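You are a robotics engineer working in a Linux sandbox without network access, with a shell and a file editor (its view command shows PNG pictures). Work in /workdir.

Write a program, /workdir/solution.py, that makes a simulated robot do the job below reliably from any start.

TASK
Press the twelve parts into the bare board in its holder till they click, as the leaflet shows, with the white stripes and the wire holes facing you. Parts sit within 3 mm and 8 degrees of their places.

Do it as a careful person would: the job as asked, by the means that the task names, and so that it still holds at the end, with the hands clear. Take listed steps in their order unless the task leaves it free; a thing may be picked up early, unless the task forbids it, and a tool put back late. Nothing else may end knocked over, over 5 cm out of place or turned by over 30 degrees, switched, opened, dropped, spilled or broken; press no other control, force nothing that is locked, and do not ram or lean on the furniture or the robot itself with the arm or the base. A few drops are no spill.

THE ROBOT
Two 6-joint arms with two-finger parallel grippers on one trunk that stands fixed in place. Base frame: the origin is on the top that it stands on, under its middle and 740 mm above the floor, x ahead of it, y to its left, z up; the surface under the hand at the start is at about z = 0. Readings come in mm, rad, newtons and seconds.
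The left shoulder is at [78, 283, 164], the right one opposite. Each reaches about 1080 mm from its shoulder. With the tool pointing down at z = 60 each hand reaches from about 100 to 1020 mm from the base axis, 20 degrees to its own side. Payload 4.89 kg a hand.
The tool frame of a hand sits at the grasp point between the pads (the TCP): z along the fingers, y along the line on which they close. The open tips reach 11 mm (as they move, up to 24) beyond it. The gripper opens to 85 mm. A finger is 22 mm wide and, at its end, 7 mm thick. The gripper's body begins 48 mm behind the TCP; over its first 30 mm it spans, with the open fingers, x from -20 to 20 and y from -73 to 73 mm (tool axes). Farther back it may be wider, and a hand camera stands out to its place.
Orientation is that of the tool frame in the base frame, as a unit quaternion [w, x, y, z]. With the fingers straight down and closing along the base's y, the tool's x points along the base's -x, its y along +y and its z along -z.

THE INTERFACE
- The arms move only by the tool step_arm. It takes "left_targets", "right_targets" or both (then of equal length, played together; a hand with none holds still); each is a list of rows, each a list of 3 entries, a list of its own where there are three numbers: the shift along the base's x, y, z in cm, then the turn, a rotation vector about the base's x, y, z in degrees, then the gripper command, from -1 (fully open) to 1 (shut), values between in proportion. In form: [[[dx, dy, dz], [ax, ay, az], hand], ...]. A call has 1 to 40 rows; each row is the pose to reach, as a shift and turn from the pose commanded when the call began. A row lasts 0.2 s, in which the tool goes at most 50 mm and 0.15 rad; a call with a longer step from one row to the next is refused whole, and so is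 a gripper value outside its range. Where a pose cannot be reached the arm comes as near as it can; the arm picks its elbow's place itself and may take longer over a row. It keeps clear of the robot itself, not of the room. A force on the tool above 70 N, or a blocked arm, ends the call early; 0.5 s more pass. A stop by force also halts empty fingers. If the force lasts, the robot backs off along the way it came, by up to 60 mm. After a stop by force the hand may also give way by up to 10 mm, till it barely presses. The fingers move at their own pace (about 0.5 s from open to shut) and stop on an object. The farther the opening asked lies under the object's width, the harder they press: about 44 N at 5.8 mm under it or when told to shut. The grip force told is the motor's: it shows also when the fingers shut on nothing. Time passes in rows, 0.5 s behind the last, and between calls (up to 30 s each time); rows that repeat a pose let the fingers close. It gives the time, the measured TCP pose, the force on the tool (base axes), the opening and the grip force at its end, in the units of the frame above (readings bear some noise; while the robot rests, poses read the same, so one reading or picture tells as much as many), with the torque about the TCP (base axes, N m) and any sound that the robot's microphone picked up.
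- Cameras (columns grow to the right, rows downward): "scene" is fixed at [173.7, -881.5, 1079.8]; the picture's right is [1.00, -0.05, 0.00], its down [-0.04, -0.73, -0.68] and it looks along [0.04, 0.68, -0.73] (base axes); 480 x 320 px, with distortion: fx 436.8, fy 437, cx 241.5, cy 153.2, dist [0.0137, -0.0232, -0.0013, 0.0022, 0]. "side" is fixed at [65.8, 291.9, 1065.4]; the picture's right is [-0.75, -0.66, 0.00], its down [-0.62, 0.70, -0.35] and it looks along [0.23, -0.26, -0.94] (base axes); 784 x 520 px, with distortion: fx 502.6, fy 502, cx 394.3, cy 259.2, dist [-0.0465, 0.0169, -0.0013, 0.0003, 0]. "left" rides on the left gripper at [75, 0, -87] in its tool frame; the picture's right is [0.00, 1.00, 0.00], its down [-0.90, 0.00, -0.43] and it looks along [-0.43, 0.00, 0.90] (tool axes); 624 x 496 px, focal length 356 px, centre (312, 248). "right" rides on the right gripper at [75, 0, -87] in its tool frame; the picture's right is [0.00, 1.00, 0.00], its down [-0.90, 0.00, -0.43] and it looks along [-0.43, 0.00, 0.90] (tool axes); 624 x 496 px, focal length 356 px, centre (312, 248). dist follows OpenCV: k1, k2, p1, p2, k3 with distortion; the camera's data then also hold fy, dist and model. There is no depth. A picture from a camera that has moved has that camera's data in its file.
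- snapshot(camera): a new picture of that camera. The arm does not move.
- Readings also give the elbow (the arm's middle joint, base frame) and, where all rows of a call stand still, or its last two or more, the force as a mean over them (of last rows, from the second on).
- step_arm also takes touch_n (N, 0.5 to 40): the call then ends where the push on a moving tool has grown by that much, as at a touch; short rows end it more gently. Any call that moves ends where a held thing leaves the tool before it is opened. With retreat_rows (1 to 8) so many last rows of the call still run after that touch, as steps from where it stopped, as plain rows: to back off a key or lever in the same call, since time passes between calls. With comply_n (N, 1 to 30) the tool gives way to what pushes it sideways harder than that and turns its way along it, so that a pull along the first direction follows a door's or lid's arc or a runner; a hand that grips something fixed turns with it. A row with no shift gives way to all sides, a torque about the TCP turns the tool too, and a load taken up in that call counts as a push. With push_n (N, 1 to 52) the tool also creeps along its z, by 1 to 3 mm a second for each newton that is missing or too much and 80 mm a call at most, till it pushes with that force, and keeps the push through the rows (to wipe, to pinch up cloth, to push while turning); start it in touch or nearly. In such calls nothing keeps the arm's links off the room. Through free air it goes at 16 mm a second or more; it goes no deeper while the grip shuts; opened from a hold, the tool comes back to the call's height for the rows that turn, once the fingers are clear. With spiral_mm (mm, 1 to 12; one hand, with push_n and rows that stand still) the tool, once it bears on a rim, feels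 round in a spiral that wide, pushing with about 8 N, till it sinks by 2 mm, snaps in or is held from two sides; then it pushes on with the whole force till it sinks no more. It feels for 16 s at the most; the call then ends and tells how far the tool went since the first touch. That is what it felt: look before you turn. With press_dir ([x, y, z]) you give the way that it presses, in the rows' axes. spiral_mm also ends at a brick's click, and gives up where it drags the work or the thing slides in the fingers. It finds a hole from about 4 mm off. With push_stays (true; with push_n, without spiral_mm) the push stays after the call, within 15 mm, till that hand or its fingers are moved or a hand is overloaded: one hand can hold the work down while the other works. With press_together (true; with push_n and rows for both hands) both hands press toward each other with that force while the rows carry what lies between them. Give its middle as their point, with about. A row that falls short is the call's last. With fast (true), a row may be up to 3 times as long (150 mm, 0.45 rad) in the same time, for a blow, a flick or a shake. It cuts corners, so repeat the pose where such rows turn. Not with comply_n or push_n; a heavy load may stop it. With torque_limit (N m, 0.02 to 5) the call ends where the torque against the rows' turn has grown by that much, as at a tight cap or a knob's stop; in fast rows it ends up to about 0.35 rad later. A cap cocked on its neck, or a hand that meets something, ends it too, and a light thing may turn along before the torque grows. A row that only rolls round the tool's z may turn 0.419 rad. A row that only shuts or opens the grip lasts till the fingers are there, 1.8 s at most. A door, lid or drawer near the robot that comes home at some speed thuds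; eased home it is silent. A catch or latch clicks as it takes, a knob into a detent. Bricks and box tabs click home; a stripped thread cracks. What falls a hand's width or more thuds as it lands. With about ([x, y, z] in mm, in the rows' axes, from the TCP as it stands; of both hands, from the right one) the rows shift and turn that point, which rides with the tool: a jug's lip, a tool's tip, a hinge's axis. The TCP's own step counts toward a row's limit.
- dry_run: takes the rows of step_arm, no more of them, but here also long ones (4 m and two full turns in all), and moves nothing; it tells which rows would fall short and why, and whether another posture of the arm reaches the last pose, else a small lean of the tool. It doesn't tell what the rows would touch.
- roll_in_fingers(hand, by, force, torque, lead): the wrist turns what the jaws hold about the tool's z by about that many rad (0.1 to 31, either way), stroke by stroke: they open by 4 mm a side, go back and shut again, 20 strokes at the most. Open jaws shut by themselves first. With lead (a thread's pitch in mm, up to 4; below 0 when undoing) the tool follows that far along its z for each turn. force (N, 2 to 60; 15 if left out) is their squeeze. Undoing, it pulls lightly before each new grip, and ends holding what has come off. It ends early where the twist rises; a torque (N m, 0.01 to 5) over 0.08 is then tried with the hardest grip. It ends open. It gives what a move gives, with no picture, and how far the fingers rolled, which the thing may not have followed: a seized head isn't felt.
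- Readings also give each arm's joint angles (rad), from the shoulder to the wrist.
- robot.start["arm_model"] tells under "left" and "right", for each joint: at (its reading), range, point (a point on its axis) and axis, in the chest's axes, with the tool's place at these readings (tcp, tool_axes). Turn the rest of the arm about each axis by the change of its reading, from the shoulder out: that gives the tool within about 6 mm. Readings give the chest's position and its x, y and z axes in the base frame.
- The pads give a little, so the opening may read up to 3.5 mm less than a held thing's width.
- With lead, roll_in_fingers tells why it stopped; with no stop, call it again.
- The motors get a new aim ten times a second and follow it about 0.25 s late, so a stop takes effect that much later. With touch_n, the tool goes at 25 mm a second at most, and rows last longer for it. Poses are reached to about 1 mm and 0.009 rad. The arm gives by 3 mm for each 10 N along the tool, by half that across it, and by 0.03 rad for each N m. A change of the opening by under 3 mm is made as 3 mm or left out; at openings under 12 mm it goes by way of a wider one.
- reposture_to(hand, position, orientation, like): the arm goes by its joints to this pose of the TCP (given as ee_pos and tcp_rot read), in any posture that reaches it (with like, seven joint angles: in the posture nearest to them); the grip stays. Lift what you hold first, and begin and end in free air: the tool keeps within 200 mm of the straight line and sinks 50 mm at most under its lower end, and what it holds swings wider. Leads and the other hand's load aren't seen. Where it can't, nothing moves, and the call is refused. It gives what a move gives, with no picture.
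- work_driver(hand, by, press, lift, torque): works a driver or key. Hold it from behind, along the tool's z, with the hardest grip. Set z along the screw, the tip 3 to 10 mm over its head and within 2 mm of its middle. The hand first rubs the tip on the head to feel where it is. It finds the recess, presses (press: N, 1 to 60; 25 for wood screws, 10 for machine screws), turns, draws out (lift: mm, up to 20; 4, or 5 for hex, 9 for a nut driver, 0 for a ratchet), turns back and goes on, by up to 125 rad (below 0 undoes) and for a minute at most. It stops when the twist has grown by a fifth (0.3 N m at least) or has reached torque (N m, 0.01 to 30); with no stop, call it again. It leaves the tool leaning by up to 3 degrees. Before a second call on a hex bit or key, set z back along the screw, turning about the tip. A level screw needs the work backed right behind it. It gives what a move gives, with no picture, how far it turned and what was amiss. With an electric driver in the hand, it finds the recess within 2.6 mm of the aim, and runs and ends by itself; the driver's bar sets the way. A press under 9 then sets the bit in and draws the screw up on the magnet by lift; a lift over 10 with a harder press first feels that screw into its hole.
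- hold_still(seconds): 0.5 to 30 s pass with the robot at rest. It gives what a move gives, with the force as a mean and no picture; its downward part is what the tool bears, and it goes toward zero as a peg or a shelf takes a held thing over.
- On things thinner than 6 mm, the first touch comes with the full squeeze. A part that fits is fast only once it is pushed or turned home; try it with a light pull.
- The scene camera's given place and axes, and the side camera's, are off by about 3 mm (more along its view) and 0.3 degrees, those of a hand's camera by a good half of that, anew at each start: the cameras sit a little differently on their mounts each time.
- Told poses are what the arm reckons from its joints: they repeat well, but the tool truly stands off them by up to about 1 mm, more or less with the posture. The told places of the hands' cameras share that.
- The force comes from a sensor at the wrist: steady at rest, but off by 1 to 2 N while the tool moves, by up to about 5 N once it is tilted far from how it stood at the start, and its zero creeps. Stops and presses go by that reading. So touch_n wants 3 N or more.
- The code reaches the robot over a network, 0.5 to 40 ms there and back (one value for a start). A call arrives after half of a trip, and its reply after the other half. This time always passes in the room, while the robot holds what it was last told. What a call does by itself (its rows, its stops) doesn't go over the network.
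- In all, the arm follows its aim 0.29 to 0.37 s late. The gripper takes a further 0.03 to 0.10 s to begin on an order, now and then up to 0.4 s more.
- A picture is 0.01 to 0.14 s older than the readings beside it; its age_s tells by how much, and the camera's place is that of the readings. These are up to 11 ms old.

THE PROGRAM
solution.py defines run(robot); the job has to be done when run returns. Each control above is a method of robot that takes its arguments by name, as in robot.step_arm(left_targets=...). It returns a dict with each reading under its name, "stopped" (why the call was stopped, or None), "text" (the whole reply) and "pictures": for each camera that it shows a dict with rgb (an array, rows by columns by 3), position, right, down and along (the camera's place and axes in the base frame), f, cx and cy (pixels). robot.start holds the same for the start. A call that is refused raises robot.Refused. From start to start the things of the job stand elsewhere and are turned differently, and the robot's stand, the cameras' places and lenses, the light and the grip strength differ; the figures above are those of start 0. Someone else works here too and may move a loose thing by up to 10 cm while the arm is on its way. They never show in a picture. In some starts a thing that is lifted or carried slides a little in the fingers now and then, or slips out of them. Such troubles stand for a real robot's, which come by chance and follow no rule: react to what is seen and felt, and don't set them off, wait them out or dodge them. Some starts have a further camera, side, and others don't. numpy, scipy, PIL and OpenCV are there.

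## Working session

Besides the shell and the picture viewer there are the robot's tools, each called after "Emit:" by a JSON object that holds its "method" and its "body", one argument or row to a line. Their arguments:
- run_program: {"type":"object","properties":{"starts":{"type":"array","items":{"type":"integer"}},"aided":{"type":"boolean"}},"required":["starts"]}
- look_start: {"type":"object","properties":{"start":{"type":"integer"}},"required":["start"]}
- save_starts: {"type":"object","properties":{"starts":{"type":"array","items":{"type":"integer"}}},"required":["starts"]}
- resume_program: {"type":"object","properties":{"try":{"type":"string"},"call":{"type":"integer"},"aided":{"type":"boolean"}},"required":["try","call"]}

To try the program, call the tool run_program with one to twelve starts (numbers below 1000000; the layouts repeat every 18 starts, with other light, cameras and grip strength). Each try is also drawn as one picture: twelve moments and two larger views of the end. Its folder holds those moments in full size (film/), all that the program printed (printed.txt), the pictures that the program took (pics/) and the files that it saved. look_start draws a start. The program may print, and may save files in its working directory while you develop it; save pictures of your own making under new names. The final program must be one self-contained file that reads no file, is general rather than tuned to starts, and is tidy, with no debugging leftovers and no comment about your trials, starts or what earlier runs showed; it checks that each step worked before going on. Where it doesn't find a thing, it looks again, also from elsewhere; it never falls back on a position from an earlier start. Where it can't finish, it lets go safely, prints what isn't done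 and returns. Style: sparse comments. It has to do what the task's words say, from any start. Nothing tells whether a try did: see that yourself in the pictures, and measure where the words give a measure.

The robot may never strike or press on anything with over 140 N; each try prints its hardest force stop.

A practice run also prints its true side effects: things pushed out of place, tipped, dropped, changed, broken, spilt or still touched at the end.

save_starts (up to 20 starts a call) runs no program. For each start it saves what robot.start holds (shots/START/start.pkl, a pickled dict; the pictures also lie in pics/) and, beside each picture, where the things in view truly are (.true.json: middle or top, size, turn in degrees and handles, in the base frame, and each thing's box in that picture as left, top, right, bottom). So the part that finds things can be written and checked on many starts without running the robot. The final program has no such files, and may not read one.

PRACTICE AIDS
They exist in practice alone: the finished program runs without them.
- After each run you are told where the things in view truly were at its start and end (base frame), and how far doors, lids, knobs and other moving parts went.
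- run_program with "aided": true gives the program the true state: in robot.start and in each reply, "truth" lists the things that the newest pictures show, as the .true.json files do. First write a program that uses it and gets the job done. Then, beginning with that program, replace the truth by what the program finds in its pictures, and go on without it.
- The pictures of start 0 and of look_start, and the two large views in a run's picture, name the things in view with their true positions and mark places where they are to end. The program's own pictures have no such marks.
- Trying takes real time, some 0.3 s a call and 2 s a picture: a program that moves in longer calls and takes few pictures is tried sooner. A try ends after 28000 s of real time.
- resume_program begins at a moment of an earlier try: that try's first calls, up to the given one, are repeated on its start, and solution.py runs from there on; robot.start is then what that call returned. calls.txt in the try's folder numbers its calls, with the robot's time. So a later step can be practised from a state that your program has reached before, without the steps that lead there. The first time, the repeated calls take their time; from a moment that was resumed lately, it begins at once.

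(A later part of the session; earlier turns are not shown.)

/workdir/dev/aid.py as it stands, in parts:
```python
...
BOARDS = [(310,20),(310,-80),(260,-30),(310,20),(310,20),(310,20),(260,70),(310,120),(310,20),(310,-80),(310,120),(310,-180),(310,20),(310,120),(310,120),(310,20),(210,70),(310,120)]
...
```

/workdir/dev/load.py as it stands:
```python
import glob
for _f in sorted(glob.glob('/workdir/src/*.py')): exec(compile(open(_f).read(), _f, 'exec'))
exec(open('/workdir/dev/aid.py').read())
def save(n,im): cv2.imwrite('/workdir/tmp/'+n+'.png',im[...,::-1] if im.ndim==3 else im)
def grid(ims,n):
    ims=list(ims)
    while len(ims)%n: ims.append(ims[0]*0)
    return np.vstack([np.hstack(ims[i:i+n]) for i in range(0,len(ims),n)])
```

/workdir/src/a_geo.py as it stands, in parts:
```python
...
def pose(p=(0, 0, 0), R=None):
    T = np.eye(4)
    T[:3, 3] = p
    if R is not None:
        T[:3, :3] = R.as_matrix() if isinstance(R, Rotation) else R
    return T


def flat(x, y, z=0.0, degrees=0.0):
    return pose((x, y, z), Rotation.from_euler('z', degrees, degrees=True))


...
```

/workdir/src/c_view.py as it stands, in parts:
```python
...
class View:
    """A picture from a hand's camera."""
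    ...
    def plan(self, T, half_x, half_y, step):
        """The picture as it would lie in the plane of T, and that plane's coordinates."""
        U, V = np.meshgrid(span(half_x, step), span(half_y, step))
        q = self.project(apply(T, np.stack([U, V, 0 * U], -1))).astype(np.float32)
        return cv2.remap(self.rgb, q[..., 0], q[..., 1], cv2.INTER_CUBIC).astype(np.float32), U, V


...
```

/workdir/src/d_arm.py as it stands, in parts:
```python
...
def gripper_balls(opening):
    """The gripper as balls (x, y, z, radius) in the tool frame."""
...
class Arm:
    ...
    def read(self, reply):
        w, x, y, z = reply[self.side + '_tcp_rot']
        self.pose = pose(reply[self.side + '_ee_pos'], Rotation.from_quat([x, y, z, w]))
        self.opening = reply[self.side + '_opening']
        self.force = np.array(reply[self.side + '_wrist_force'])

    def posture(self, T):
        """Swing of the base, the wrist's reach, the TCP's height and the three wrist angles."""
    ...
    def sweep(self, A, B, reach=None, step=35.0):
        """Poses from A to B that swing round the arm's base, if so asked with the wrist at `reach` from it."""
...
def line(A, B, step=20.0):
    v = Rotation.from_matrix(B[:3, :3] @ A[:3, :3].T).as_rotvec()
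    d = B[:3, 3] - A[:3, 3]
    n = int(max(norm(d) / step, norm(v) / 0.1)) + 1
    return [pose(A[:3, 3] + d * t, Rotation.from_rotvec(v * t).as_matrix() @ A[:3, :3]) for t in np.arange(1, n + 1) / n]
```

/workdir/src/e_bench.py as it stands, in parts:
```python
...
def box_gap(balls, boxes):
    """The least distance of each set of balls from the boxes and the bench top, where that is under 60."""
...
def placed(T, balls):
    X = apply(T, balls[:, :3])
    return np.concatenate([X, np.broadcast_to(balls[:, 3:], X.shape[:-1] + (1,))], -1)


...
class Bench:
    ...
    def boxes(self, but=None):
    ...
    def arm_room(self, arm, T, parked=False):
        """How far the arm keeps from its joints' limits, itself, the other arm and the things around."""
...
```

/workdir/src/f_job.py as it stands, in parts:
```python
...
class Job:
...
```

```bash
cd /workdir; ls -lt --time-style=full-iso runs | head -6; for d in runs/00[89]_* runs/01[01]_*; do echo $d; grep -v '^   seat\|press SNAP' $d/printed.txt; done
```

```text
total 40
drwxr-xr-x 4 agent agent 4096 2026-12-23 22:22:42.640804662 +0000 008_start24
drwxr-xr-x 4 agent agent 4096 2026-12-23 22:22:11.596803352 +0000 008_start16
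drwxr-xr-x 4 agent agent 4096 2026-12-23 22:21:24.448801364 +0000 008_start11
drwxr-xr-x 4 agent agent 4096 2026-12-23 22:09:52.604772183 +0000 008_start8
drwxr-xr-x 4 agent agent 4096 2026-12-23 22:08:06.352767701 +0000 007_start0
runs/008_start11
parts 12 trays 2
board [(array([ 309.73, -179.97]), np.float64(-90.0)), (array([ 309.98, -180.18]), np.float64(-90.12))]
   dry right hand would fall short: row 23, 24, 25, 26, 27 (row 23: the arm would meet the other arm; short by 14.0 mm and 0.035 rad; no clear posture reaches the last pose from here; it does with the tool turned by [0.0, 0.524, 0.0] rad about the base axes)
the right arm cannot go that way
   dry right hand would fall short: row 23, 24, 25, 26, 27 (row 23: the arm would meet the other arm; short by 8.0 mm and 0.017 rad; no clear posture reaches the last pose from here; it does with the tool turned by [0.122, 0.227, 0.0] rad about the base axes)
the right arm cannot go that way
   dry right hand would fall short: row 23, 24, 25, 26, 27 (row 23: the arm would meet the other arm; short by 6.0 mm and 0.017 rad; no clear posture reaches the last pose from here; it does with the tool turned by [0.122, 0.227, 0.0] rad about the base axes)
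the right arm cannot go that way
   !! 66 111 ['the left forearm leant on something, up to 98 N', 'hardest press of base, trunk or arm so far: 68 N', 'stops so far: 1', 'stopped in row 17 (left hand): the arm was blocked (forearm on something outside); the commanded pose is now the measured one']
the left hand stopped in row 17 (left hand): the arm was blocked (forearm on something outside); the commanded pose is now the measured one
   !! 68 116 ['hardest press of base, trunk or arm so far: 68 N', 'stops so far: 1']
   !! 70 122 ['hardest press of base, trunk or arm so far: 68 N', 'stops so far: 1']
   !! 73 126 ['hardest press of base, trunk or arm so far: 68 N', 'stops so far: 1']
   !! 76 132 ['hardest press of base, trunk or arm so far: 68 N', 'stops so far: 1']
   !! 78 137 ['hardest press of base, trunk or arm so far: 68 N', 'stops so far: 1']
survey time 136.9
== black capacitor left w 27 lean 0 cost 1.2 call 80 t 137
   !! 82 143 ['hardest press of base, trunk or arm so far: 68 N', 'stops so far: 1']
   !! 84 146 ['hardest press of base, trunk or arm so far: 68 N', 'stops so far: 1']
   !! 85 147 ['hardest press of base, trunk or arm so far: 68 N', 'stops so far: 1']
   !! 86 149 ['hardest press of base, trunk or arm so far: 68 N', 'stops so far: 1']
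   !! 88 153 ['hardest press of base, trunk or arm so far: 68 N', 'stops so far: 1']
   hover off [-0.32  1.05  0.29] yaw 1 tilt 0 open 26.6 carry 4.0
   !! 90 154 ['hardest press of base, trunk or arm so far: 68 N', 'stops so far: 1']
   !! 91 162 ['hardest press of base, trunk or arm so far: 68 N', 'stops so far: 1']
   !! 92 163 ['hardest press of base, trunk or arm so far: 68 N', 'stops so far: 1']
   !! 93 165 ['hardest press of base, trunk or arm so far: 68 N', 'stops so far: 1']
   !! 96 173 ['hardest press of base, trunk or arm so far: 68 N', 'stops so far: 1']
== black capacitor right w 27 lean 0 cost 3.0 call 97 t 173
   !! 99 176 ['hardest press of base, trunk or arm so far: 68 N', 'stops so far: 1']
   !! 101 179 ['hardest press of base, trunk or arm so far: 68 N', 'stops so far: 1']
   !! 102 181 ['hardest press of base, trunk or arm so far: 68 N', 'stops so far: 1']
   !! 103 182 ['hardest press of base, trunk or arm so far: 68 N', 'stops so far: 1']
   !! 105 187 ['hardest press of base, trunk or arm so far: 68 N', 'stops so far: 1']
   hover off [0.29 0.67 0.2 ] yaw 0 tilt 1 open 26.6 carry 4.8
   !! 107 189 ['hardest press of base, trunk or arm so far: 68 N', 'stops so far: 1']
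   !! 108 196 ['hardest press of base, trunk or arm so far: 68 N', 'stops so far: 1']
   !! 109 197 ['hardest press of base, trunk or arm so far: 68 N', 'stops so far: 1']
   !! 110 199 ['hardest press of base, trunk or arm so far: 68 N', 'stops so far: 1']
== yellow transformer right w 34 lean 0 cost 1.3 call 112 t 199
   !! 114 204 ['hardest press of base, trunk or arm so far: 68 N', 'stops so far: 1']
   !! 116 207 ['hardest press of base, trunk or arm so far: 68 N', 'stops so far: 1']
   !! 117 209 ['hardest press of base, trunk or arm so far: 68 N', 'stops so far: 1']
   !! 118 210 ['hardest press of base, trunk or arm so far: 68 N', 'stops so far: 1']
   !! 120 217 ['hardest press of base, trunk or arm so far: 68 N', 'stops so far: 1']
   hover off [ 0.11  0.11 -0.4 ] yaw 0 tilt 0 open 33.8 carry 6.5
   !! 122 218 ['hardest press of base, trunk or arm so far: 68 N', 'stops so far: 1']
   !! 123 226 ['hardest press of base, trunk or arm so far: 68 N', 'stops so far: 1']
   !! 124 227 ['hardest press of base, trunk or arm so far: 68 N', 'stops so far: 1']
   !! 125 229 ['hardest press of base, trunk or arm so far: 68 N', 'stops so far: 1']
== heat sink right w 42 lean 10 cost 3.4 call 127 t 229
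   !! 129 234 ['hardest press of base, trunk or arm so far: 68 N', 'stops so far: 1']
   !! 131 237 ['hardest press of base, trunk or arm so far: 68 N', 'stops so far: 1']
   !! 132 238 ['hardest press of base, trunk or arm so far: 68 N', 'stops so far: 1']
   !! 133 240 ['hardest press of base, trunk or arm so far: 68 N', 'stops so far: 1']
   !! 135 244 ['hardest press of base, trunk or arm so far: 68 N', 'stops so far: 1']
   hover off [-0.43 -0.01  0.1 ] yaw 0 tilt 0 open 42.1 carry 3.9
   !! 137 245 ['hardest press of base, trunk or arm so far: 68 N', 'stops so far: 1']
   !! 138 253 ['hardest press of base, trunk or arm so far: 68 N', 'stops so far: 1']
   !! 139 255 ['hardest press of base, trunk or arm so far: 68 N', 'stops so far: 1']
   !! 140 256 ['hardest press of base, trunk or arm so far: 68 N', 'stops so far: 1']
   !! 143 260 ['hardest press of base, trunk or arm so far: 68 N', 'stops so far: 1']
== copper choke left w 15 lean 0 cost 0.1 call 144 t 260
   !! 146 266 ['hardest press of base, trunk or arm so far: 68 N', 'stops so far: 1']
   !! 148 269 ['hardest press of base, trunk or arm so far: 68 N', 'stops so far: 1']
   !! 149 270 ['hardest press of base, trunk or arm so far: 68 N', 'stops so far: 1']
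   !! 150 272 ['hardest press of base, trunk or arm so far: 68 N', 'stops so far: 1']
   !! 152 276 ['hardest press of base, trunk or arm so far: 68 N', 'stops so far: 1']
   hover off [ 0.52 -0.44  0.5 ] yaw 0 tilt 0 open 15.8 carry 3.9
   !! 154 277 ['hardest press of base, trunk or arm so far: 68 N', 'stops so far: 1']
   !! 155 285 ['hardest press of base, trunk or arm so far: 68 N', 'stops so far: 1']
   !! 156 286 ['hardest press of base, trunk or arm so far: 68 N', 'stops so far: 1']
   !! 157 288 ['hardest press of base, trunk or arm so far: 68 N', 'stops so far: 1']
   !! 160 294 ['hardest press of base, trunk or arm so far: 68 N', 'stops so far: 1']
== red film capacitor right w 13 lean 30 cost 14.1 call 161 t 294
   !! 163 298 ['hardest press of base, trunk or arm so far: 68 N', 'stops so far: 1']
   !! 165 301 ['hardest press of base, trunk or arm so far: 68 N', 'stops so far: 1']
   !! 166 302 ['hardest press of base, trunk or arm so far: 68 N', 'stops so far: 1']
   !! 167 304 ['hardest press of base, trunk or arm so far: 68 N', 'stops so far: 1']
   !! 169 310 ['hardest press of base, trunk or arm so far: 68 N', 'stops so far: 1']
   hover off [ 0.08 -0.64 -0.22] yaw 0 tilt 0 open 13.0 carry 5.5
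   !! 171 311 ['hardest press of base, trunk or arm so far: 68 N', 'stops so far: 1']
   !! 172 318 ['hardest press of base, trunk or arm so far: 68 N', 'stops so far: 1']
   !! 173 320 ['hardest press of base, trunk or arm so far: 68 N', 'stops so far: 1']
   !! 174 322 ['hardest press of base, trunk or arm so far: 68 N', 'stops so far: 1']
== brown capacitor right w 18 lean 10 cost 2.6 call 176 t 322
   !! 178 331 ['hardest press of base, trunk or arm so far: 68 N', 'stops so far: 1']
   !! 180 333 ['hardest press of base, trunk or arm so far: 68 N', 'stops so far: 1']
   !! 181 335 ['hardest press of base, trunk or arm so far: 68 N', 'stops so far: 1']
   !! 182 336 ['hardest press of base, trunk or arm so far: 68 N', 'stops so far: 1']
   !! 184 342 ['hardest press of base, trunk or arm so far: 68 N', 'stops so far: 1']
   hover off [-0.11 -0.42 -0.01] yaw 1 tilt 0 open 17.6 carry 5.5
   !! 186 344 ['hardest press of base, trunk or arm so far: 68 N', 'stops so far: 1']
   !! 187 351 ['hardest press of base, trunk or arm so far: 68 N', 'stops so far: 1']
   !! 188 352 ['hardest press of base, trunk or arm so far: 68 N', 'stops so far: 1']
   !! 189 354 ['hardest press of base, trunk or arm so far: 68 N', 'stops so far: 1']
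== brown capacitor right w 18 lean 10 cost 2.8 call 191 t 354
   !! 193 360 ['hardest press of base, trunk or arm so far: 68 N', 'stops so far: 1']
   !! 195 363 ['hardest press of base, trunk or arm so far: 68 N', 'stops so far: 1']
   !! 196 364 ['hardest press of base, trunk or arm so far: 68 N', 'stops so far: 1']
   !! 197 366 ['hardest press of base, trunk or arm so far: 68 N', 'stops so far: 1']
   !! 199 370 ['hardest press of base, trunk or arm so far: 68 N', 'stops so far: 1']
   hover off [ 0.39  1.29 -0.02] yaw 0 tilt 1 open 17.6 carry 4.0
   !! 201 372 ['hardest press of base, trunk or arm so far: 68 N', 'stops so far: 1']
   !! 202 379 ['hardest press of base, trunk or arm so far: 68 N', 'stops so far: 1']
   !! 203 380 ['hardest press of base, trunk or arm so far: 68 N', 'stops so far: 1']
   !! 204 382 ['hardest press of base, trunk or arm so far: 68 N', 'stops so far: 1']
   !! 207 386 ['hardest press of base, trunk or arm so far: 68 N', 'stops so far: 1']
== blue relay left w 16 lean 0 cost 1.2 call 208 t 386
   !! 210 391 ['hardest press of base, trunk or arm so far: 68 N', 'stops so far: 1']
   !! 212 394 ['hardest press of base, trunk or arm so far: 68 N', 'stops so far: 1']
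   !! 213 395 ['hardest press of base, trunk or arm so far: 68 N', 'stops so far: 1']
   !! 214 397 ['hardest press of base, trunk or arm so far: 68 N', 'stops so far: 1']
   !! 216 402 ['hardest press of base, trunk or arm so far: 68 N', 'stops so far: 1']
   hover off [-0.18  0.56  0.5 ] yaw -1 tilt 0 open 15.8 carry 4.9
   !! 218 403 ['hardest press of base, trunk or arm so far: 68 N', 'stops so far: 1']
   !! 219 410 ['hardest press of base, trunk or arm so far: 68 N', 'stops so far: 1']
   !! 220 411 ['hardest press of base, trunk or arm so far: 68 N', 'stops so far: 1']
   !! 221 413 ['hardest press of base, trunk or arm so far: 68 N', 'stops so far: 1']
   !! 224 420 ['hardest press of base, trunk or arm so far: 68 N', 'stops so far: 1']
== blue relay right w 16 lean 10 cost 4.5 call 225 t 420
   !! 227 424 ['hardest press of base, trunk or arm so far: 68 N', 'stops so far: 1']
   !! 229 426 ['hardest press of base, trunk or arm so far: 68 N', 'stops so far: 1']
   !! 230 428 ['hardest press of base, trunk or arm so far: 68 N', 'stops so far: 1']
   !! 231 429 ['hardest press of base, trunk or arm so far: 68 N', 'stops so far: 1']
   !! 233 435 ['hardest press of base, trunk or arm so far: 68 N', 'stops so far: 1']
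   hover off [0.42 0.19 0.21] yaw 0 tilt 0 open 15.8 carry 5.5
   !! 235 437 ['hardest press of base, trunk or arm so far: 68 N', 'stops so far: 1']
   !! 236 444 ['hardest press of base, trunk or arm so far: 68 N', 'stops so far: 1']
   !! 237 445 ['hardest press of base, trunk or arm so far: 68 N', 'stops so far: 1']
   !! 238 447 ['hardest press of base, trunk or arm so far: 68 N', 'stops so far: 1']
   !! 241 451 ['hardest press of base, trunk or arm so far: 68 N', 'stops so far: 1']
== orange terminal block left w 14 lean 10 cost 2.0 call 242 t 451
   !! 244 456 ['hardest press of base, trunk or arm so far: 68 N', 'stops so far: 1']
   !! 246 459 ['hardest press of base, trunk or arm so far: 68 N', 'stops so far: 1']
   !! 247 460 ['hardest press of base, trunk or arm so far: 68 N', 'stops so far: 1']
   !! 248 462 ['hardest press of base, trunk or arm so far: 68 N', 'stops so far: 1']
   !! 250 466 ['hardest press of base, trunk or arm so far: 68 N', 'stops so far: 1']
   hover off [-0.74  0.61 -0.18] yaw 0 tilt 1 open 14.0 carry 4.1
   !! 252 467 ['hardest press of base, trunk or arm so far: 68 N', 'stops so far: 1']
   !! 253 476 ['hardest press of base, trunk or arm so far: 68 N', 'stops so far: 1']
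   !! 254 477 ['hardest press of base, trunk or arm so far: 68 N', 'stops so far: 1']
   !! 255 479 ['hardest press of base, trunk or arm so far: 68 N', 'stops so far: 1']
   !! 258 485 ['hardest press of base, trunk or arm so far: 68 N', 'stops so far: 1']
== grey terminal block right w 33 lean 30 cost 10.5 call 259 t 485
   !! 261 489 ['hardest press of base, trunk or arm so far: 68 N', 'stops so far: 1']
   !! 263 492 ['hardest press of base, trunk or arm so far: 68 N', 'stops so far: 1']
   !! 264 493 ['hardest press of base, trunk or arm so far: 68 N', 'stops so far: 1']
   !! 265 495 ['hardest press of base, trunk or arm so far: 68 N', 'stops so far: 1']
   !! 267 499 ['hardest press of base, trunk or arm so far: 68 N', 'stops so far: 1']
   hover off [ 0.22 -0.47  0.24] yaw 0 tilt 0 open 32.8 carry 4.2
   !! 269 501 ['hardest press of base, trunk or arm so far: 68 N', 'stops so far: 1']
   !! 270 508 ['hardest press of base, trunk or arm so far: 68 N', 'stops so far: 1']
   !! 271 509 ['hardest press of base, trunk or arm so far: 68 N', 'stops so far: 1']
   !! 272 511 ['hardest press of base, trunk or arm so far: 68 N', 'stops so far: 1']
   !! 275 515 ['hardest press of base, trunk or arm so far: 68 N', 'stops so far: 1']
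   !! 277 520 ['hardest press of base, trunk or arm so far: 68 N', 'stops so far: 1']
time 519.8
runs/008_start16
   !! 1 1 ['head pan, tilt: [0.035, 1.114]']
   !! 2 3 ['head pan, tilt: [0.035, 1.114]']
   !! 4 6 ['head pan, tilt: [0.035, 1.114]']
   !! 6 11 ['head pan, tilt: [0.035, 1.114]']
   !! 8 13 ['head pan, tilt: [0.035, 1.114]']
   !! 11 17 ['head pan, tilt: [0.035, 1.114]']
   !! 14 22 ['head pan, tilt: [0.035, 1.114]']
   !! 17 26 ['head pan, tilt: [0.035, 1.114]']
   !! 19 29 ['head pan, tilt: [0.035, 1.114]']
   !! 22 33 ['head pan, tilt: [0.035, 1.114]']
   !! 25 37 ['head pan, tilt: [0.035, 1.114]']
parts 12 trays 2
   !! 28 41 ['head pan, tilt: [0.035, 1.114]']
   !! 31 46 ['head pan, tilt: [0.035, 1.114]']
   !! 34 53 ['head pan, tilt: [0.035, 1.114]']
   !! 37 57 ['head pan, tilt: [0.035, 1.114]']
   !! 39 61 ['head pan, tilt: [0.035, 1.114]']
   !! 41 66 ['head pan, tilt: [0.035, 1.114]']
   !! 44 70 ['head pan, tilt: [0.035, 1.114]']
   !! 47 77 ['head pan, tilt: [0.035, 1.114]']
board [(array([210.76,  70.7 ]), np.float64(-89.95)), (array([209.6 ,  70.74]), np.float64(-90.11))]
   !! 50 83 ['head pan, tilt: [0.035, 1.114]']
   !! 52 87 ['head pan, tilt: [0.035, 1.114]']
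   dry right hand would fall short: row 14, 15, 16, 17, 18, 19, 20, 21, 22, 23 (row 14: the arm would meet the robot's body; short by 4.0 mm and 0.105 rad; another posture of the arm reaches the last pose)
the right arm cannot go that way
   dry right hand would fall short: row 13, 14, 15, 16, 17, 18, 19, 20, 21 (row 13: the arm would meet the robot's body; short by 6.0 mm and 0.122 rad; no clear posture reaches the last pose from here; it does with the tool turned by [-0.175, -0.192, 0.0] rad about the base axes)
the right arm cannot go that way
   !! 57 93 ['head pan, tilt: [0.035, 1.114]']
   !! 60 97 ['head pan, tilt: [0.035, 1.114]']
   !! 62 101 ['head pan, tilt: [0.035, 1.114]']
   !! 65 106 ['head pan, tilt: [0.035, 1.114]']
   !! 67 110 ['head pan, tilt: [0.035, 1.114]']
   !! 70 114 ['head pan, tilt: [0.035, 1.114]']
   !! 73 119 ['head pan, tilt: [0.035, 1.114]']
   !! 75 123 ['head pan, tilt: [0.035, 1.114]']
survey time 122.7
== black capacitor left w 27 lean 10 cost 3.2 call 77 t 123
   !! 79 130 ['head pan, tilt: [0.035, 1.114]']
   !! 81 133 ['head pan, tilt: [0.035, 1.114]']
   !! 82 134 ['head pan, tilt: [0.035, 1.114]']
   !! 83 136 ['head pan, tilt: [0.035, 1.114]']
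   !! 85 141 ['head pan, tilt: [0.035, 1.114]']
   hover off [-0.93 -1.   -0.4 ] yaw -1 tilt 0 open 26.9 carry 5.2
   !! 87 143 ['head pan, tilt: [0.035, 1.114]']
   !! 88 150 ['head pan, tilt: [0.035, 1.114]']
   !! 89 151 ['head pan, tilt: [0.035, 1.114]']
   !! 90 153 ['head pan, tilt: [0.035, 1.114]']
   !! 93 158 ['head pan, tilt: [0.035, 1.114]']
== black capacitor right w 27 lean 10 cost 3.0 call 94 t 158
   !! 96 163 ['head pan, tilt: [0.035, 1.114]']
   !! 98 165 ['head pan, tilt: [0.035, 1.114]']
   !! 99 167 ['head pan, tilt: [0.035, 1.114]']
   !! 100 168 ['head pan, tilt: [0.035, 1.114]']
   !! 102 173 ['head pan, tilt: [0.035, 1.114]']
   hover off [1.31 0.01 0.7 ] yaw 0 tilt 0 open 26.9 carry 4.8
   !! 104 175 ['head pan, tilt: [0.035, 1.114]']
   !! 105 181 ['head pan, tilt: [0.035, 1.114]']
   !! 106 183 ['head pan, tilt: [0.035, 1.114]']
   !! 107 185 ['head pan, tilt: [0.035, 1.114]']
   !! 110 189 ['head pan, tilt: [0.035, 1.114]']
   !! 112 192 ['head pan, tilt: [0.035, 1.114]']
== yellow transformer left w 34 lean 10 cost 3.1 call 113 t 192
   !! 115 196 ['head pan, tilt: [0.035, 1.114]']
   !! 117 199 ['head pan, tilt: [0.035, 1.114]']
   !! 118 200 ['head pan, tilt: [0.035, 1.114]']
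   !! 119 202 ['head pan, tilt: [0.035, 1.114]']
   !! 121 208 ['head pan, tilt: [0.035, 1.114]']
   hover off [-0.04 -0.3  -3.69] yaw 0 tilt 2 open 34.0 carry 5.6
   !! 123 209 ['head pan, tilt: [0.035, 1.114]']
   !! 124 216 ['head pan, tilt: [0.035, 1.114]']
   !! 125 218 ['head pan, tilt: [0.035, 1.114]']
   !! 126 219 ['head pan, tilt: [0.035, 1.114]']
   !! 129 225 ['head pan, tilt: [0.035, 1.114]']
== heat sink right w 20 lean 0 cost 0.7 call 130 t 225
   !! 132 230 ['head pan, tilt: [0.035, 1.114]']
   !! 134 232 ['head pan, tilt: [0.035, 1.114]']
   !! 135 234 ['head pan, tilt: [0.035, 1.114]']
   !! 136 235 ['head pan, tilt: [0.035, 1.114]']
   !! 138 238 ['head pan, tilt: [0.035, 1.114]']
   hover off [ 0.03 -0.37  0.6 ] yaw 0 tilt 0 open 20.1 carry 3.2
   !! 140 240 ['head pan, tilt: [0.035, 1.114]']
   !! 141 246 ['head pan, tilt: [0.035, 1.114]']
   !! 142 247 ['head pan, tilt: [0.035, 1.114]']
   !! 143 249 ['head pan, tilt: [0.035, 1.114]']
   !! 146 254 ['head pan, tilt: [0.035, 1.114]']
== copper choke left w 15 lean 20 cost 5.9 call 147 t 254
   !! 149 259 ['head pan, tilt: [0.035, 1.114]']
   !! 151 262 ['head pan, tilt: [0.035, 1.114]']
   !! 152 263 ['head pan, tilt: [0.035, 1.114]']
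   !! 153 265 ['head pan, tilt: [0.035, 1.114]']
   !! 155 268 ['head pan, tilt: [0.035, 1.114]']
   hover off [ 0.17 -0.32 -0.31] yaw 0 tilt 0 open 16.0 carry 3.6
   !! 157 270 ['head pan, tilt: [0.035, 1.114]']
   !! 158 278 ['head pan, tilt: [0.035, 1.114]']
   !! 159 279 ['head pan, tilt: [0.035, 1.114]']
   !! 160 281 ['head pan, tilt: [0.035, 1.114]']
   !! 163 286 ['head pan, tilt: [0.035, 1.114]']
== red film capacitor right w 13 lean 10 cost 3.4 call 164 t 286
   !! 166 290 ['head pan, tilt: [0.035, 1.114]']
   !! 168 293 ['head pan, tilt: [0.035, 1.114]']
   !! 169 294 ['head pan, tilt: [0.035, 1.114]']
   !! 170 296 ['head pan, tilt: [0.035, 1.114]']
   !! 172 301 ['head pan, tilt: [0.035, 1.114]']
   hover off [ 0.05 -0.33 -0.21] yaw 0 tilt 0 open 12.9 carry 5.0
   !! 174 302 ['head pan, tilt: [0.035, 1.114]']
   !! 175 309 ['head pan, tilt: [0.035, 1.114]']
   !! 176 310 ['head pan, tilt: [0.035, 1.114]']
   !! 177 312 ['head pan, tilt: [0.035, 1.114]']
== brown capacitor right w 18 lean 10 cost 2.4 call 179 t 312
   !! 181 318 ['head pan, tilt: [0.035, 1.114]']
   !! 183 322 ['head pan, tilt: [0.035, 1.114]']
   !! 185 325 ['head pan, tilt: [0.035, 1.114]']
   !! 186 326 ['head pan, tilt: [0.035, 1.114]']
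   !! 187 328 ['head pan, tilt: [0.035, 1.114]']
   !! 189 333 ['head pan, tilt: [0.035, 1.114]']
   hover off [ 0.57 -0.43  0.22] yaw 0 tilt 1 open 17.7 carry 5.2
   !! 191 335 ['head pan, tilt: [0.035, 1.114]']
   !! 192 341 ['head pan, tilt: [0.035, 1.114]']
   !! 193 342 ['head pan, tilt: [0.035, 1.114]']
   !! 194 344 ['head pan, tilt: [0.035, 1.114]']
   !! 197 351 ['head pan, tilt: [0.035, 1.114]']
== brown capacitor left w 18 lean 20 cost 8.2 call 198 t 351
   !! 200 358 ['head pan, tilt: [0.035, 1.114]']
   !! 202 360 ['head pan, tilt: [0.035, 1.114]']
   !! 203 362 ['head pan, tilt: [0.035, 1.114]']
   !! 204 363 ['head pan, tilt: [0.035, 1.114]']
   !! 206 370 ['head pan, tilt: [0.035, 1.114]']
   hover off [-0.85  0.11 -0.1 ] yaw -1 tilt 1 open 17.7 carry 6.1
   !! 208 371 ['head pan, tilt: [0.035, 1.114]']
   !! 209 378 ['head pan, tilt: [0.035, 1.114]']
   !! 210 380 ['head pan, tilt: [0.035, 1.114]']
   !! 211 381 ['head pan, tilt: [0.035, 1.114]']
== blue relay left w 29 lean 10 cost 3.5 call 213 t 381
   !! 215 388 ['head pan, tilt: [0.035, 1.114]']
   !! 217 390 ['head pan, tilt: [0.035, 1.114]']
   !! 218 392 ['head pan, tilt: [0.035, 1.114]']
   !! 219 393 ['head pan, tilt: [0.035, 1.114]']
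   !! 221 398 ['head pan, tilt: [0.035, 1.114]']
   hover off [ 0.84 -0.25  0.21] yaw 0 tilt 0 open 28.9 carry 5.0
   !! 223 400 ['head pan, tilt: [0.035, 1.114]']
   !! 224 405 ['head pan, tilt: [0.035, 1.114]']
   !! 225 406 ['head pan, tilt: [0.035, 1.114]']
   !! 226 408 ['head pan, tilt: [0.035, 1.114]']
   !! 229 413 ['head pan, tilt: [0.035, 1.114]']
   dry right hand would fall short: row 12, 13, 14 (row 12: the arm would meet the robot's body; short by 26.0 mm and 0.0 rad; another posture of the arm reaches the last pose)
   dry right hand would fall short: row 12, 13, 14 (row 12: the arm would meet the robot's body; short by 14.0 mm and 0.0 rad; another posture of the arm reaches the last pose)
   dry right hand would fall short: row 11, 12, 13, 14 (row 11: the arm would meet the robot's body; short by 3.0 mm and 0.0 rad; another posture of the arm reaches the last pose)
   dry right hand would fall short: row 12, 13 (row 12: the arm would meet the robot's body; short by 14.0 mm and 0.0 rad; another posture of the arm reaches the last pose)
   dry right hand would fall short: row 12, 13, 14 (row 12: the arm would meet the robot's body; short by 26.0 mm and 0.0 rad; another posture of the arm reaches the last pose)
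   dry right hand would fall short: row 12, 13, 14 (row 12: the arm would meet the robot's body; short by 21.0 mm and 0.0 rad; another posture of the arm reaches the last pose)
   dry right hand would fall short: row 11, 12, 13, 14 (row 11: the arm would meet the robot's body; short by 3.0 mm and 0.0 rad; another posture of the arm reaches the last pose)
   dry right hand would fall short: row 12, 13 (row 12: the arm would meet the robot's body; short by 21.0 mm and 0.0 rad; another posture of the arm reaches the last pose)
== blue relay right w 29 lean 30 cost 17.0 call 238 t 413
   !! 240 420 ['head pan, tilt: [0.035, 1.114]']
   !! 242 423 ['head pan, tilt: [0.035, 1.114]']
   !! 243 424 ['head pan, tilt: [0.035, 1.114]']
   !! 244 426 ['head pan, tilt: [0.035, 1.114]']
   !! 246 432 ['head pan, tilt: [0.035, 1.114]']
   !! 248 439 ['head pan, tilt: [0.035, 1.114]']
   hover off [-0.33  0.01  0.13] yaw 0 tilt 0 open 29.2 carry 12.6
   !! 250 440 ['head pan, tilt: [0.035, 1.114]']
   !! 251 448 ['head pan, tilt: [0.035, 1.114]']
   !! 252 449 ['head pan, tilt: [0.035, 1.114]']
   !! 253 451 ['head pan, tilt: [0.035, 1.114]']
   !! 256 458 ['head pan, tilt: [0.035, 1.114]']
== orange terminal block left w 20 lean 20 cost 12.9 call 257 t 458
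   !! 259 462 ['head pan, tilt: [0.035, 1.114]']
   !! 261 465 ['head pan, tilt: [0.035, 1.114]']
   !! 263 468 ['head pan, tilt: [0.035, 1.114]']
   !! 264 469 ['head pan, tilt: [0.035, 1.114]']
   !! 265 471 ['head pan, tilt: [0.035, 1.114]']
   !! 267 476 ['head pan, tilt: [0.035, 1.114]']
   !! 269 480 ['head pan, tilt: [0.035, 1.114]']
   !! 271 485 ['head pan, tilt: [0.035, 1.114]']
   hover off [0.22 0.32 0.06] yaw -1 tilt 0 open 19.7 carry 14.1
   !! 273 486 ['head pan, tilt: [0.035, 1.114]']
   !! 274 494 ['head pan, tilt: [0.035, 1.114]']
   !! 275 496 ['head pan, tilt: [0.035, 1.114]']
   !! 276 497 ['head pan, tilt: [0.035, 1.114]']
   !! 279 504 ['head pan, tilt: [0.035, 1.114]']
== grey terminal block right w 14 lean 20 cost 5.2 call 280 t 504
   !! 282 509 ['head pan, tilt: [0.035, 1.114]']
   !! 284 512 ['head pan, tilt: [0.035, 1.114]']
   !! 285 513 ['head pan, tilt: [0.035, 1.114]']
   !! 286 515 ['head pan, tilt: [0.035, 1.114]']
   !! 288 519 ['head pan, tilt: [0.035, 1.114]']
   hover off [ 0.27 -0.96 -0.  ] yaw 0 tilt 0 open 13.9 carry 4.6
   !! 290 521 ['head pan, tilt: [0.035, 1.114]']
   !! 291 527 ['head pan, tilt: [0.035, 1.114]']
   !! 292 528 ['head pan, tilt: [0.035, 1.114]']
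   !! 293 530 ['head pan, tilt: [0.035, 1.114]']
   !! 296 536 ['head pan, tilt: [0.035, 1.114]']
   !! 298 541 ['head pan, tilt: [0.035, 1.114]']
time 541.4
runs/008_start24
parts 12 trays 2
board [(array([261.12,  68.89]), np.float64(-89.94)), (array([260.73,  70.65]), np.float64(-90.05))]
   dry right hand would fall short: row 13, 14, 15, 16, 17, 18, 19, 20, 21 (row 13: the arm would meet the robot's body; short by 8.0 mm and 0.175 rad; no clear posture reaches the last pose from here; it does with the tool turned by [-0.105, -0.244, 0.0] rad about the base axes)
the right arm cannot go that way
   dry right hand would fall short: row 12, 13, 14, 15, 16, 17, 18, 19 (row 12: the arm would meet the robot's body; short by 8.0 mm and 0.157 rad; no clear posture reaches the last pose from here; it does with the tool turned by [-0.175, -0.209, 0.0] rad about the base axes)
the right arm cannot go that way
   dry right hand would fall short: row 14, 15, 16, 17, 18, 19, 20, 21, 22, 23 (row 14: the arm would meet the robot's body; short by 7.0 mm and 0.175 rad; no clear posture reaches the last pose from here; it does with the tool turned by [-0.052, -0.262, 0.0] rad about the base axes)
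the right arm cannot go that way
   dry right hand would fall short: row 12, 13, 14, 15, 16, 17, 18, 19, 20, 21 (row 12: the arm would meet the robot's body; short by 6.0 mm and 0.105 rad; no clear posture reaches the last pose from here; it does with the tool turned by [-0.105, -0.244, 0.0] rad about the base axes)
the right arm cannot go that way
   dry right hand would fall short: row 14, 15, 16, 17, 18, 19, 20, 21, 22, 23 (row 14: the arm would meet the robot's body; short by 5.0 mm and 0.105 rad; another posture of the arm reaches the last pose)
the right arm cannot go that way
survey time 124.7
== black capacitor left w 27 lean 10 cost 2.9 call 78 t 125
   hover off [-0.   0.4  0.2] yaw 0 tilt 0 open 26.9 carry 4.6
== black capacitor right w 27 lean 10 cost 5.1 call 95 t 162
   hover off [-0.38  0.65  0.18] yaw 0 tilt 0 open 26.9 carry 5.4
== yellow transformer left w 34 lean 10 cost 2.8 call 114 t 196
   hover off [-0.31 -0.56 -0.31] yaw 0 tilt 0 open 34.0 carry 5.4
== heat sink right w 20 lean 0 cost 0.2 call 131 t 230
   hover off [-0.82  0.44 -0.1 ] yaw 0 tilt 0 open 20.1 carry 3.8
== copper choke left w 30 lean 20 cost 11.1 call 148 t 263
   TROUBLE the copper choke is not in the grip call 153
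   hand [226.  349.9  45.9] 32.0 after 32.7
== copper choke left w 30 lean 20 cost 11.1 call 179 t 316
   TROUBLE the copper choke is not in the grip call 184
   hand [226.1 349.2  45.4] 32.0 after 85.3
== red film capacitor right w 13 lean 0 cost 1.6 call 208 t 363
   hover off [-0.82 -0.76  0.3 ] yaw 0 tilt 0 open 12.9 carry 4.6
== brown capacitor right w 18 lean 10 cost 1.9 call 223 t 391
   hover off [0.36 0.1  0.29] yaw 0 tilt 0 open 17.7 carry 4.2
== brown capacitor left w 18 lean 20 cost 7.8 call 240 t 425
   hover off [ 0.3  -0.08 -0.48] yaw 1 tilt 0 open 17.7 carry 7.7
== blue relay left w 29 lean 10 cost 3.2 call 259 t 458
   hover off [-0.19  0.45  0.21] yaw 0 tilt 1 open 29.2 carry 5.2
== blue relay right w 16 lean 20 cost 10.1 call 276 t 493
   hover off [ 0.27 -0.8   0.52] yaw 0 tilt 0 open 16.0 carry 4.3
== orange terminal block left w 20 lean 20 cost 7.9 call 293 t 527
   hover off [-1.3  -0.16  0.6 ] yaw -1 tilt 0 open 20.1 carry 5.2
== grey terminal block right w 14 lean 10 cost 2.8 call 310 t 559
   hover off [-1.26 -0.85  0.31] yaw 0 tilt 1 open 13.9 carry 3.6
time 597.0
runs/008_start8
Traceback (most recent call last):
  File "solution.py", line 744, in run
    for arm in sorted(job.arms, key=lambda a: -abs(a.pose[1, 3])): job.park(arm)
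                                                                   ~~~~~~~~^^^^^
  File "solution.py", line 555, in park
    self.travel(arm, arm.rest)
    ~~~~~~~~~~~^^^^^^^^^^^^^^^
  File "solution.py", line 550, in travel
    raise Trouble(f'the {arm.side} hand has no free way')
<run_path>.Trouble: the left hand has no free way
runs/01[01]_*grep: runs/01[01]_*/printed.txt: No such file or directory
```

```bash
cd /workdir; sed -n 56,70p runs/008_start11/calls.txt | cut -c1-420; ls runs/008_start11/film; cat > tmp/t.py <<'E'
exec(open('/workdir/dev/load.py').read())
class R: start=pickle.load(open('shots/8/start.pkl','rb'))
job=Job(R)
for a in job.arms: a.pose[2,3]=max(350,a.pose[2,3]); print(a.side,a.pose[:3,3],a.posture(a.pose),job.bench.arm_room(a,a.pose[None]))
a=job.arms[0]; P=np.array(a.sweep(a.pose,a.rest)); print(job.bench.arm_room(a,P), box_gap(placed(P,gripper_balls(85)),job.bench.boxes()))
d=pickle.load(open('shots/11/start.pkl','rb')); print({k:p['position'] for k,p in d['pictures'].items()})
for s in range(18):
    d=pickle.load(open(f'shots/{s}/start.pkl','rb')); print(s,d['left_ee_pos'],d['right_ee_pos'],{k:np.round(p['position']) for k,p in d['pictures'].items() if k in('scene','side')},[k for k in d if 'head' in k])
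E
python tmp/t.py
```

```text
56 97.5 s step_arm
57 97.5 s dry_run
58 101.3 s step_arm
59 101.3 s snapshot
60 101.4 s dry_run
61 101.5 s dry_run
62 101.5 s dry_run
63 101.5 s dry_run
64 106.4 s step_arm
65 106.4 s dry_run
66 111.1 s step_arm
67 111.1 s dry_run
68 115.8 s step_arm
69 115.8 s dry_run
70 122.0 s step_arm
00_0s.png
01_29s.png
02_49s.png
03_72s.png
04_101s.png
05_140s.png
06_173s.png
07_218s.png
08_285s.png
09_355s.png
10_424s.png
11_520s.png
left [647.9 401.6 350. ] [ -0.2  572.72 350.    -0.     0.     0.2 ] [-11.9]
right [ 540.  -154.4  350. ] [  0.26 531.09 350.    -0.    -0.    -0.26] [90.43]
[16.71 46.65 77.82 87.78 86.37 85.09 83.98 83.06] [ 38.71  68.65  99.82 132.09 165.28 199.18  59.95  66.71]
{'scene': array([  586.6, -1065.8,   879.2]), 'right': array([ 132.4, -915.2,  414.4]), 'left': array([394.4, -57.3, 343.2]), 'side': array([ -465. , -1462.8,   723.7])}
0 [527.8, 346.4, 318.2] [527.7, -189.6, 315.0] {'scene': array([ 174., -882., 1080.]), 'side': array([  66.,  292., 1065.])} []
1 [553.3, 89.2, 325.3] [448.5, -419.6, 259.0] {'scene': array([ -454., -1382.,   994.]), 'side': array([ 144., -146., 1114.])} []
2 [534.8, 168.2, 343.4] [600.1, -258.0, 335.7] {'scene': array([-100.,   -6.,  842.]), 'side': array([ 110.,  115., 1105.])} ['head pan, tilt']
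3 [492.7, 344.5, 302.3] [543.7, -137.8, 255.7] {'scene': array([ 567., -756.,  655.]), 'side': array([ -55.,  127., 1076.])} []
4 [649.0, 397.1, 305.9] [542.0, -146.8, 342.2] {'scene': array([ 161., -806.,  654.]), 'side': array([ -511., -1218.,  1017.])} []
5 [515.2, 221.7, 286.1] [542.1, -142.7, 294.8] {'scene': array([  15., -755.,  685.]), 'side': array([  46.,  180., 1091.])} []
6 [151.0, 656.5, 327.4] [561.4, -3.1, 302.8] {'scene': array([-104.,   10.,  839.]), 'side': array([ 502.,  226., 1180.])} ['head pan, tilt']
7 [431.4, 474.9, 259.0] [388.5, 2.1, 344.0] {'scene': array([508., 685., 805.]), 'side': array([ -39., -107., 1022.])} []
8 [647.9, 401.6, 321.2] [540.0, -154.4, 252.5] {'scene': array([  38., -719.,  716.]), 'side': array([  14.,  -64., 1089.])} []
9 [557.4, 65.4, 340.4] [480.7, -289.3, 300.5] {'scene': array([-506., -804.,  940.]), 'side': array([   2.,  -41., 1095.])} []
10 [349.9, 486.7, 311.0] [386.3, 35.2, 315.9] {'scene': array([  50., -681.,  639.]), 'side': array([ -54.,  102., 1090.])} []
11 [471.4, -57.3, 257.1] [208.0, -914.6, 326.3] {'scene': array([  587., -1066.,   879.]), 'side': array([ -465., -1463.,   724.])} []
12 [641.1, 405.0, 268.1] [530.5, -181.9, 338.7] {'scene': array([-92.,  -3., 849.]), 'side': array([ 422.,  167., 1142.])} ['head pan, tilt']
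13 [376.4, 482.9, 279.6] [560.0, -36.3, 327.7] {'scene': array([ 433., -645.,  731.]), 'side': array([-129.,  234., 1061.])} []
14 [467.3, 446.0, 261.6] [561.0, 9.8, 315.0] {'scene': array([-280., -680., 1045.]), 'side': array([ -87.,  266., 1060.])} []
15 [535.3, 298.2, 265.7] [523.7, -201.0, 270.0] {'scene': array([ 445., -732., 1224.]), 'side': array([-254., -850., 1548.])} []
16 [348.7, 744.4, 337.9] [557.7, -58.6, 309.3] {'scene': array([-98.,   2., 843.]), 'side': array([ 501.,  254., 1203.])} ['head pan, tilt']
17 [175.0, 804.0, 347.7] [474.6, 8.1, 257.9] {'scene': array([ 626.,  682., 1015.]), 'side': array([-289., -164., 1015.])} []
```

View /workdir/runs/008_start11/film.png

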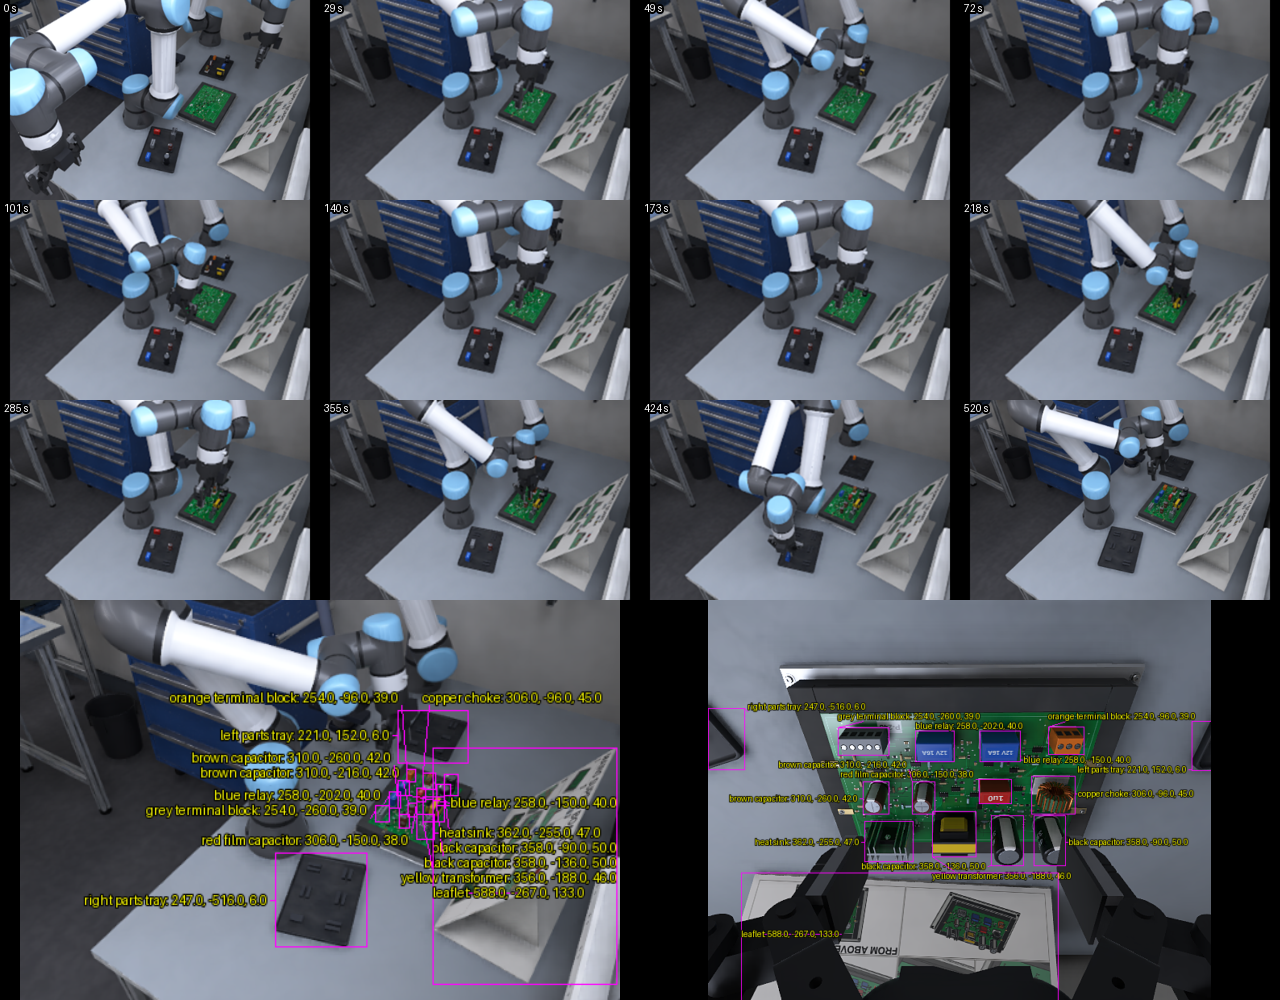

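```bash
cd /workdir && cat > tmp/v.py <<'E'
exec(open('dev/load.py').read())
class A: mount=np.eye(4); pose=None; opening=85
ims=[]
for z in (-740,0):
  for s,cam in ((1,'scene'),(11,'side'),(15,'side'),(4,'side'),(9,'scene')):
    d=pickle.load(open(f'shots/{s}/start.pkl','rb')); v=View(d['pictures'][cam],A)
    im,U,V=v.plan(flat(0,200,z,-90),1300,1200,6.5); im=np.clip(im[::-1]*1.3,0,255).astype(np.uint8).copy()
    for y in range(-1000,1500,200):
        c=int((200-y+1300)/6.5); cv2.line(im,(c,0),(c,400),(255,255,0) if y else (255,0,0),1); cv2.putText(im,str(y//100),(c+1,12),0,.35,(255,255,255))
    for x in (-600,0,600): r=int((1200-x)/6.5); cv2.line(im,(0,r),(400,r),(0,255,255),1)
    cv2.putText(im,f'{s} board y {BOARDS[s][1]} x {BOARDS[s][0]}',(5,360),0,.5,(255,255,255)); ims.append(im)
save('a',grid(ims,5))
E
python tmp/v.py
```

```text
(no output)
```

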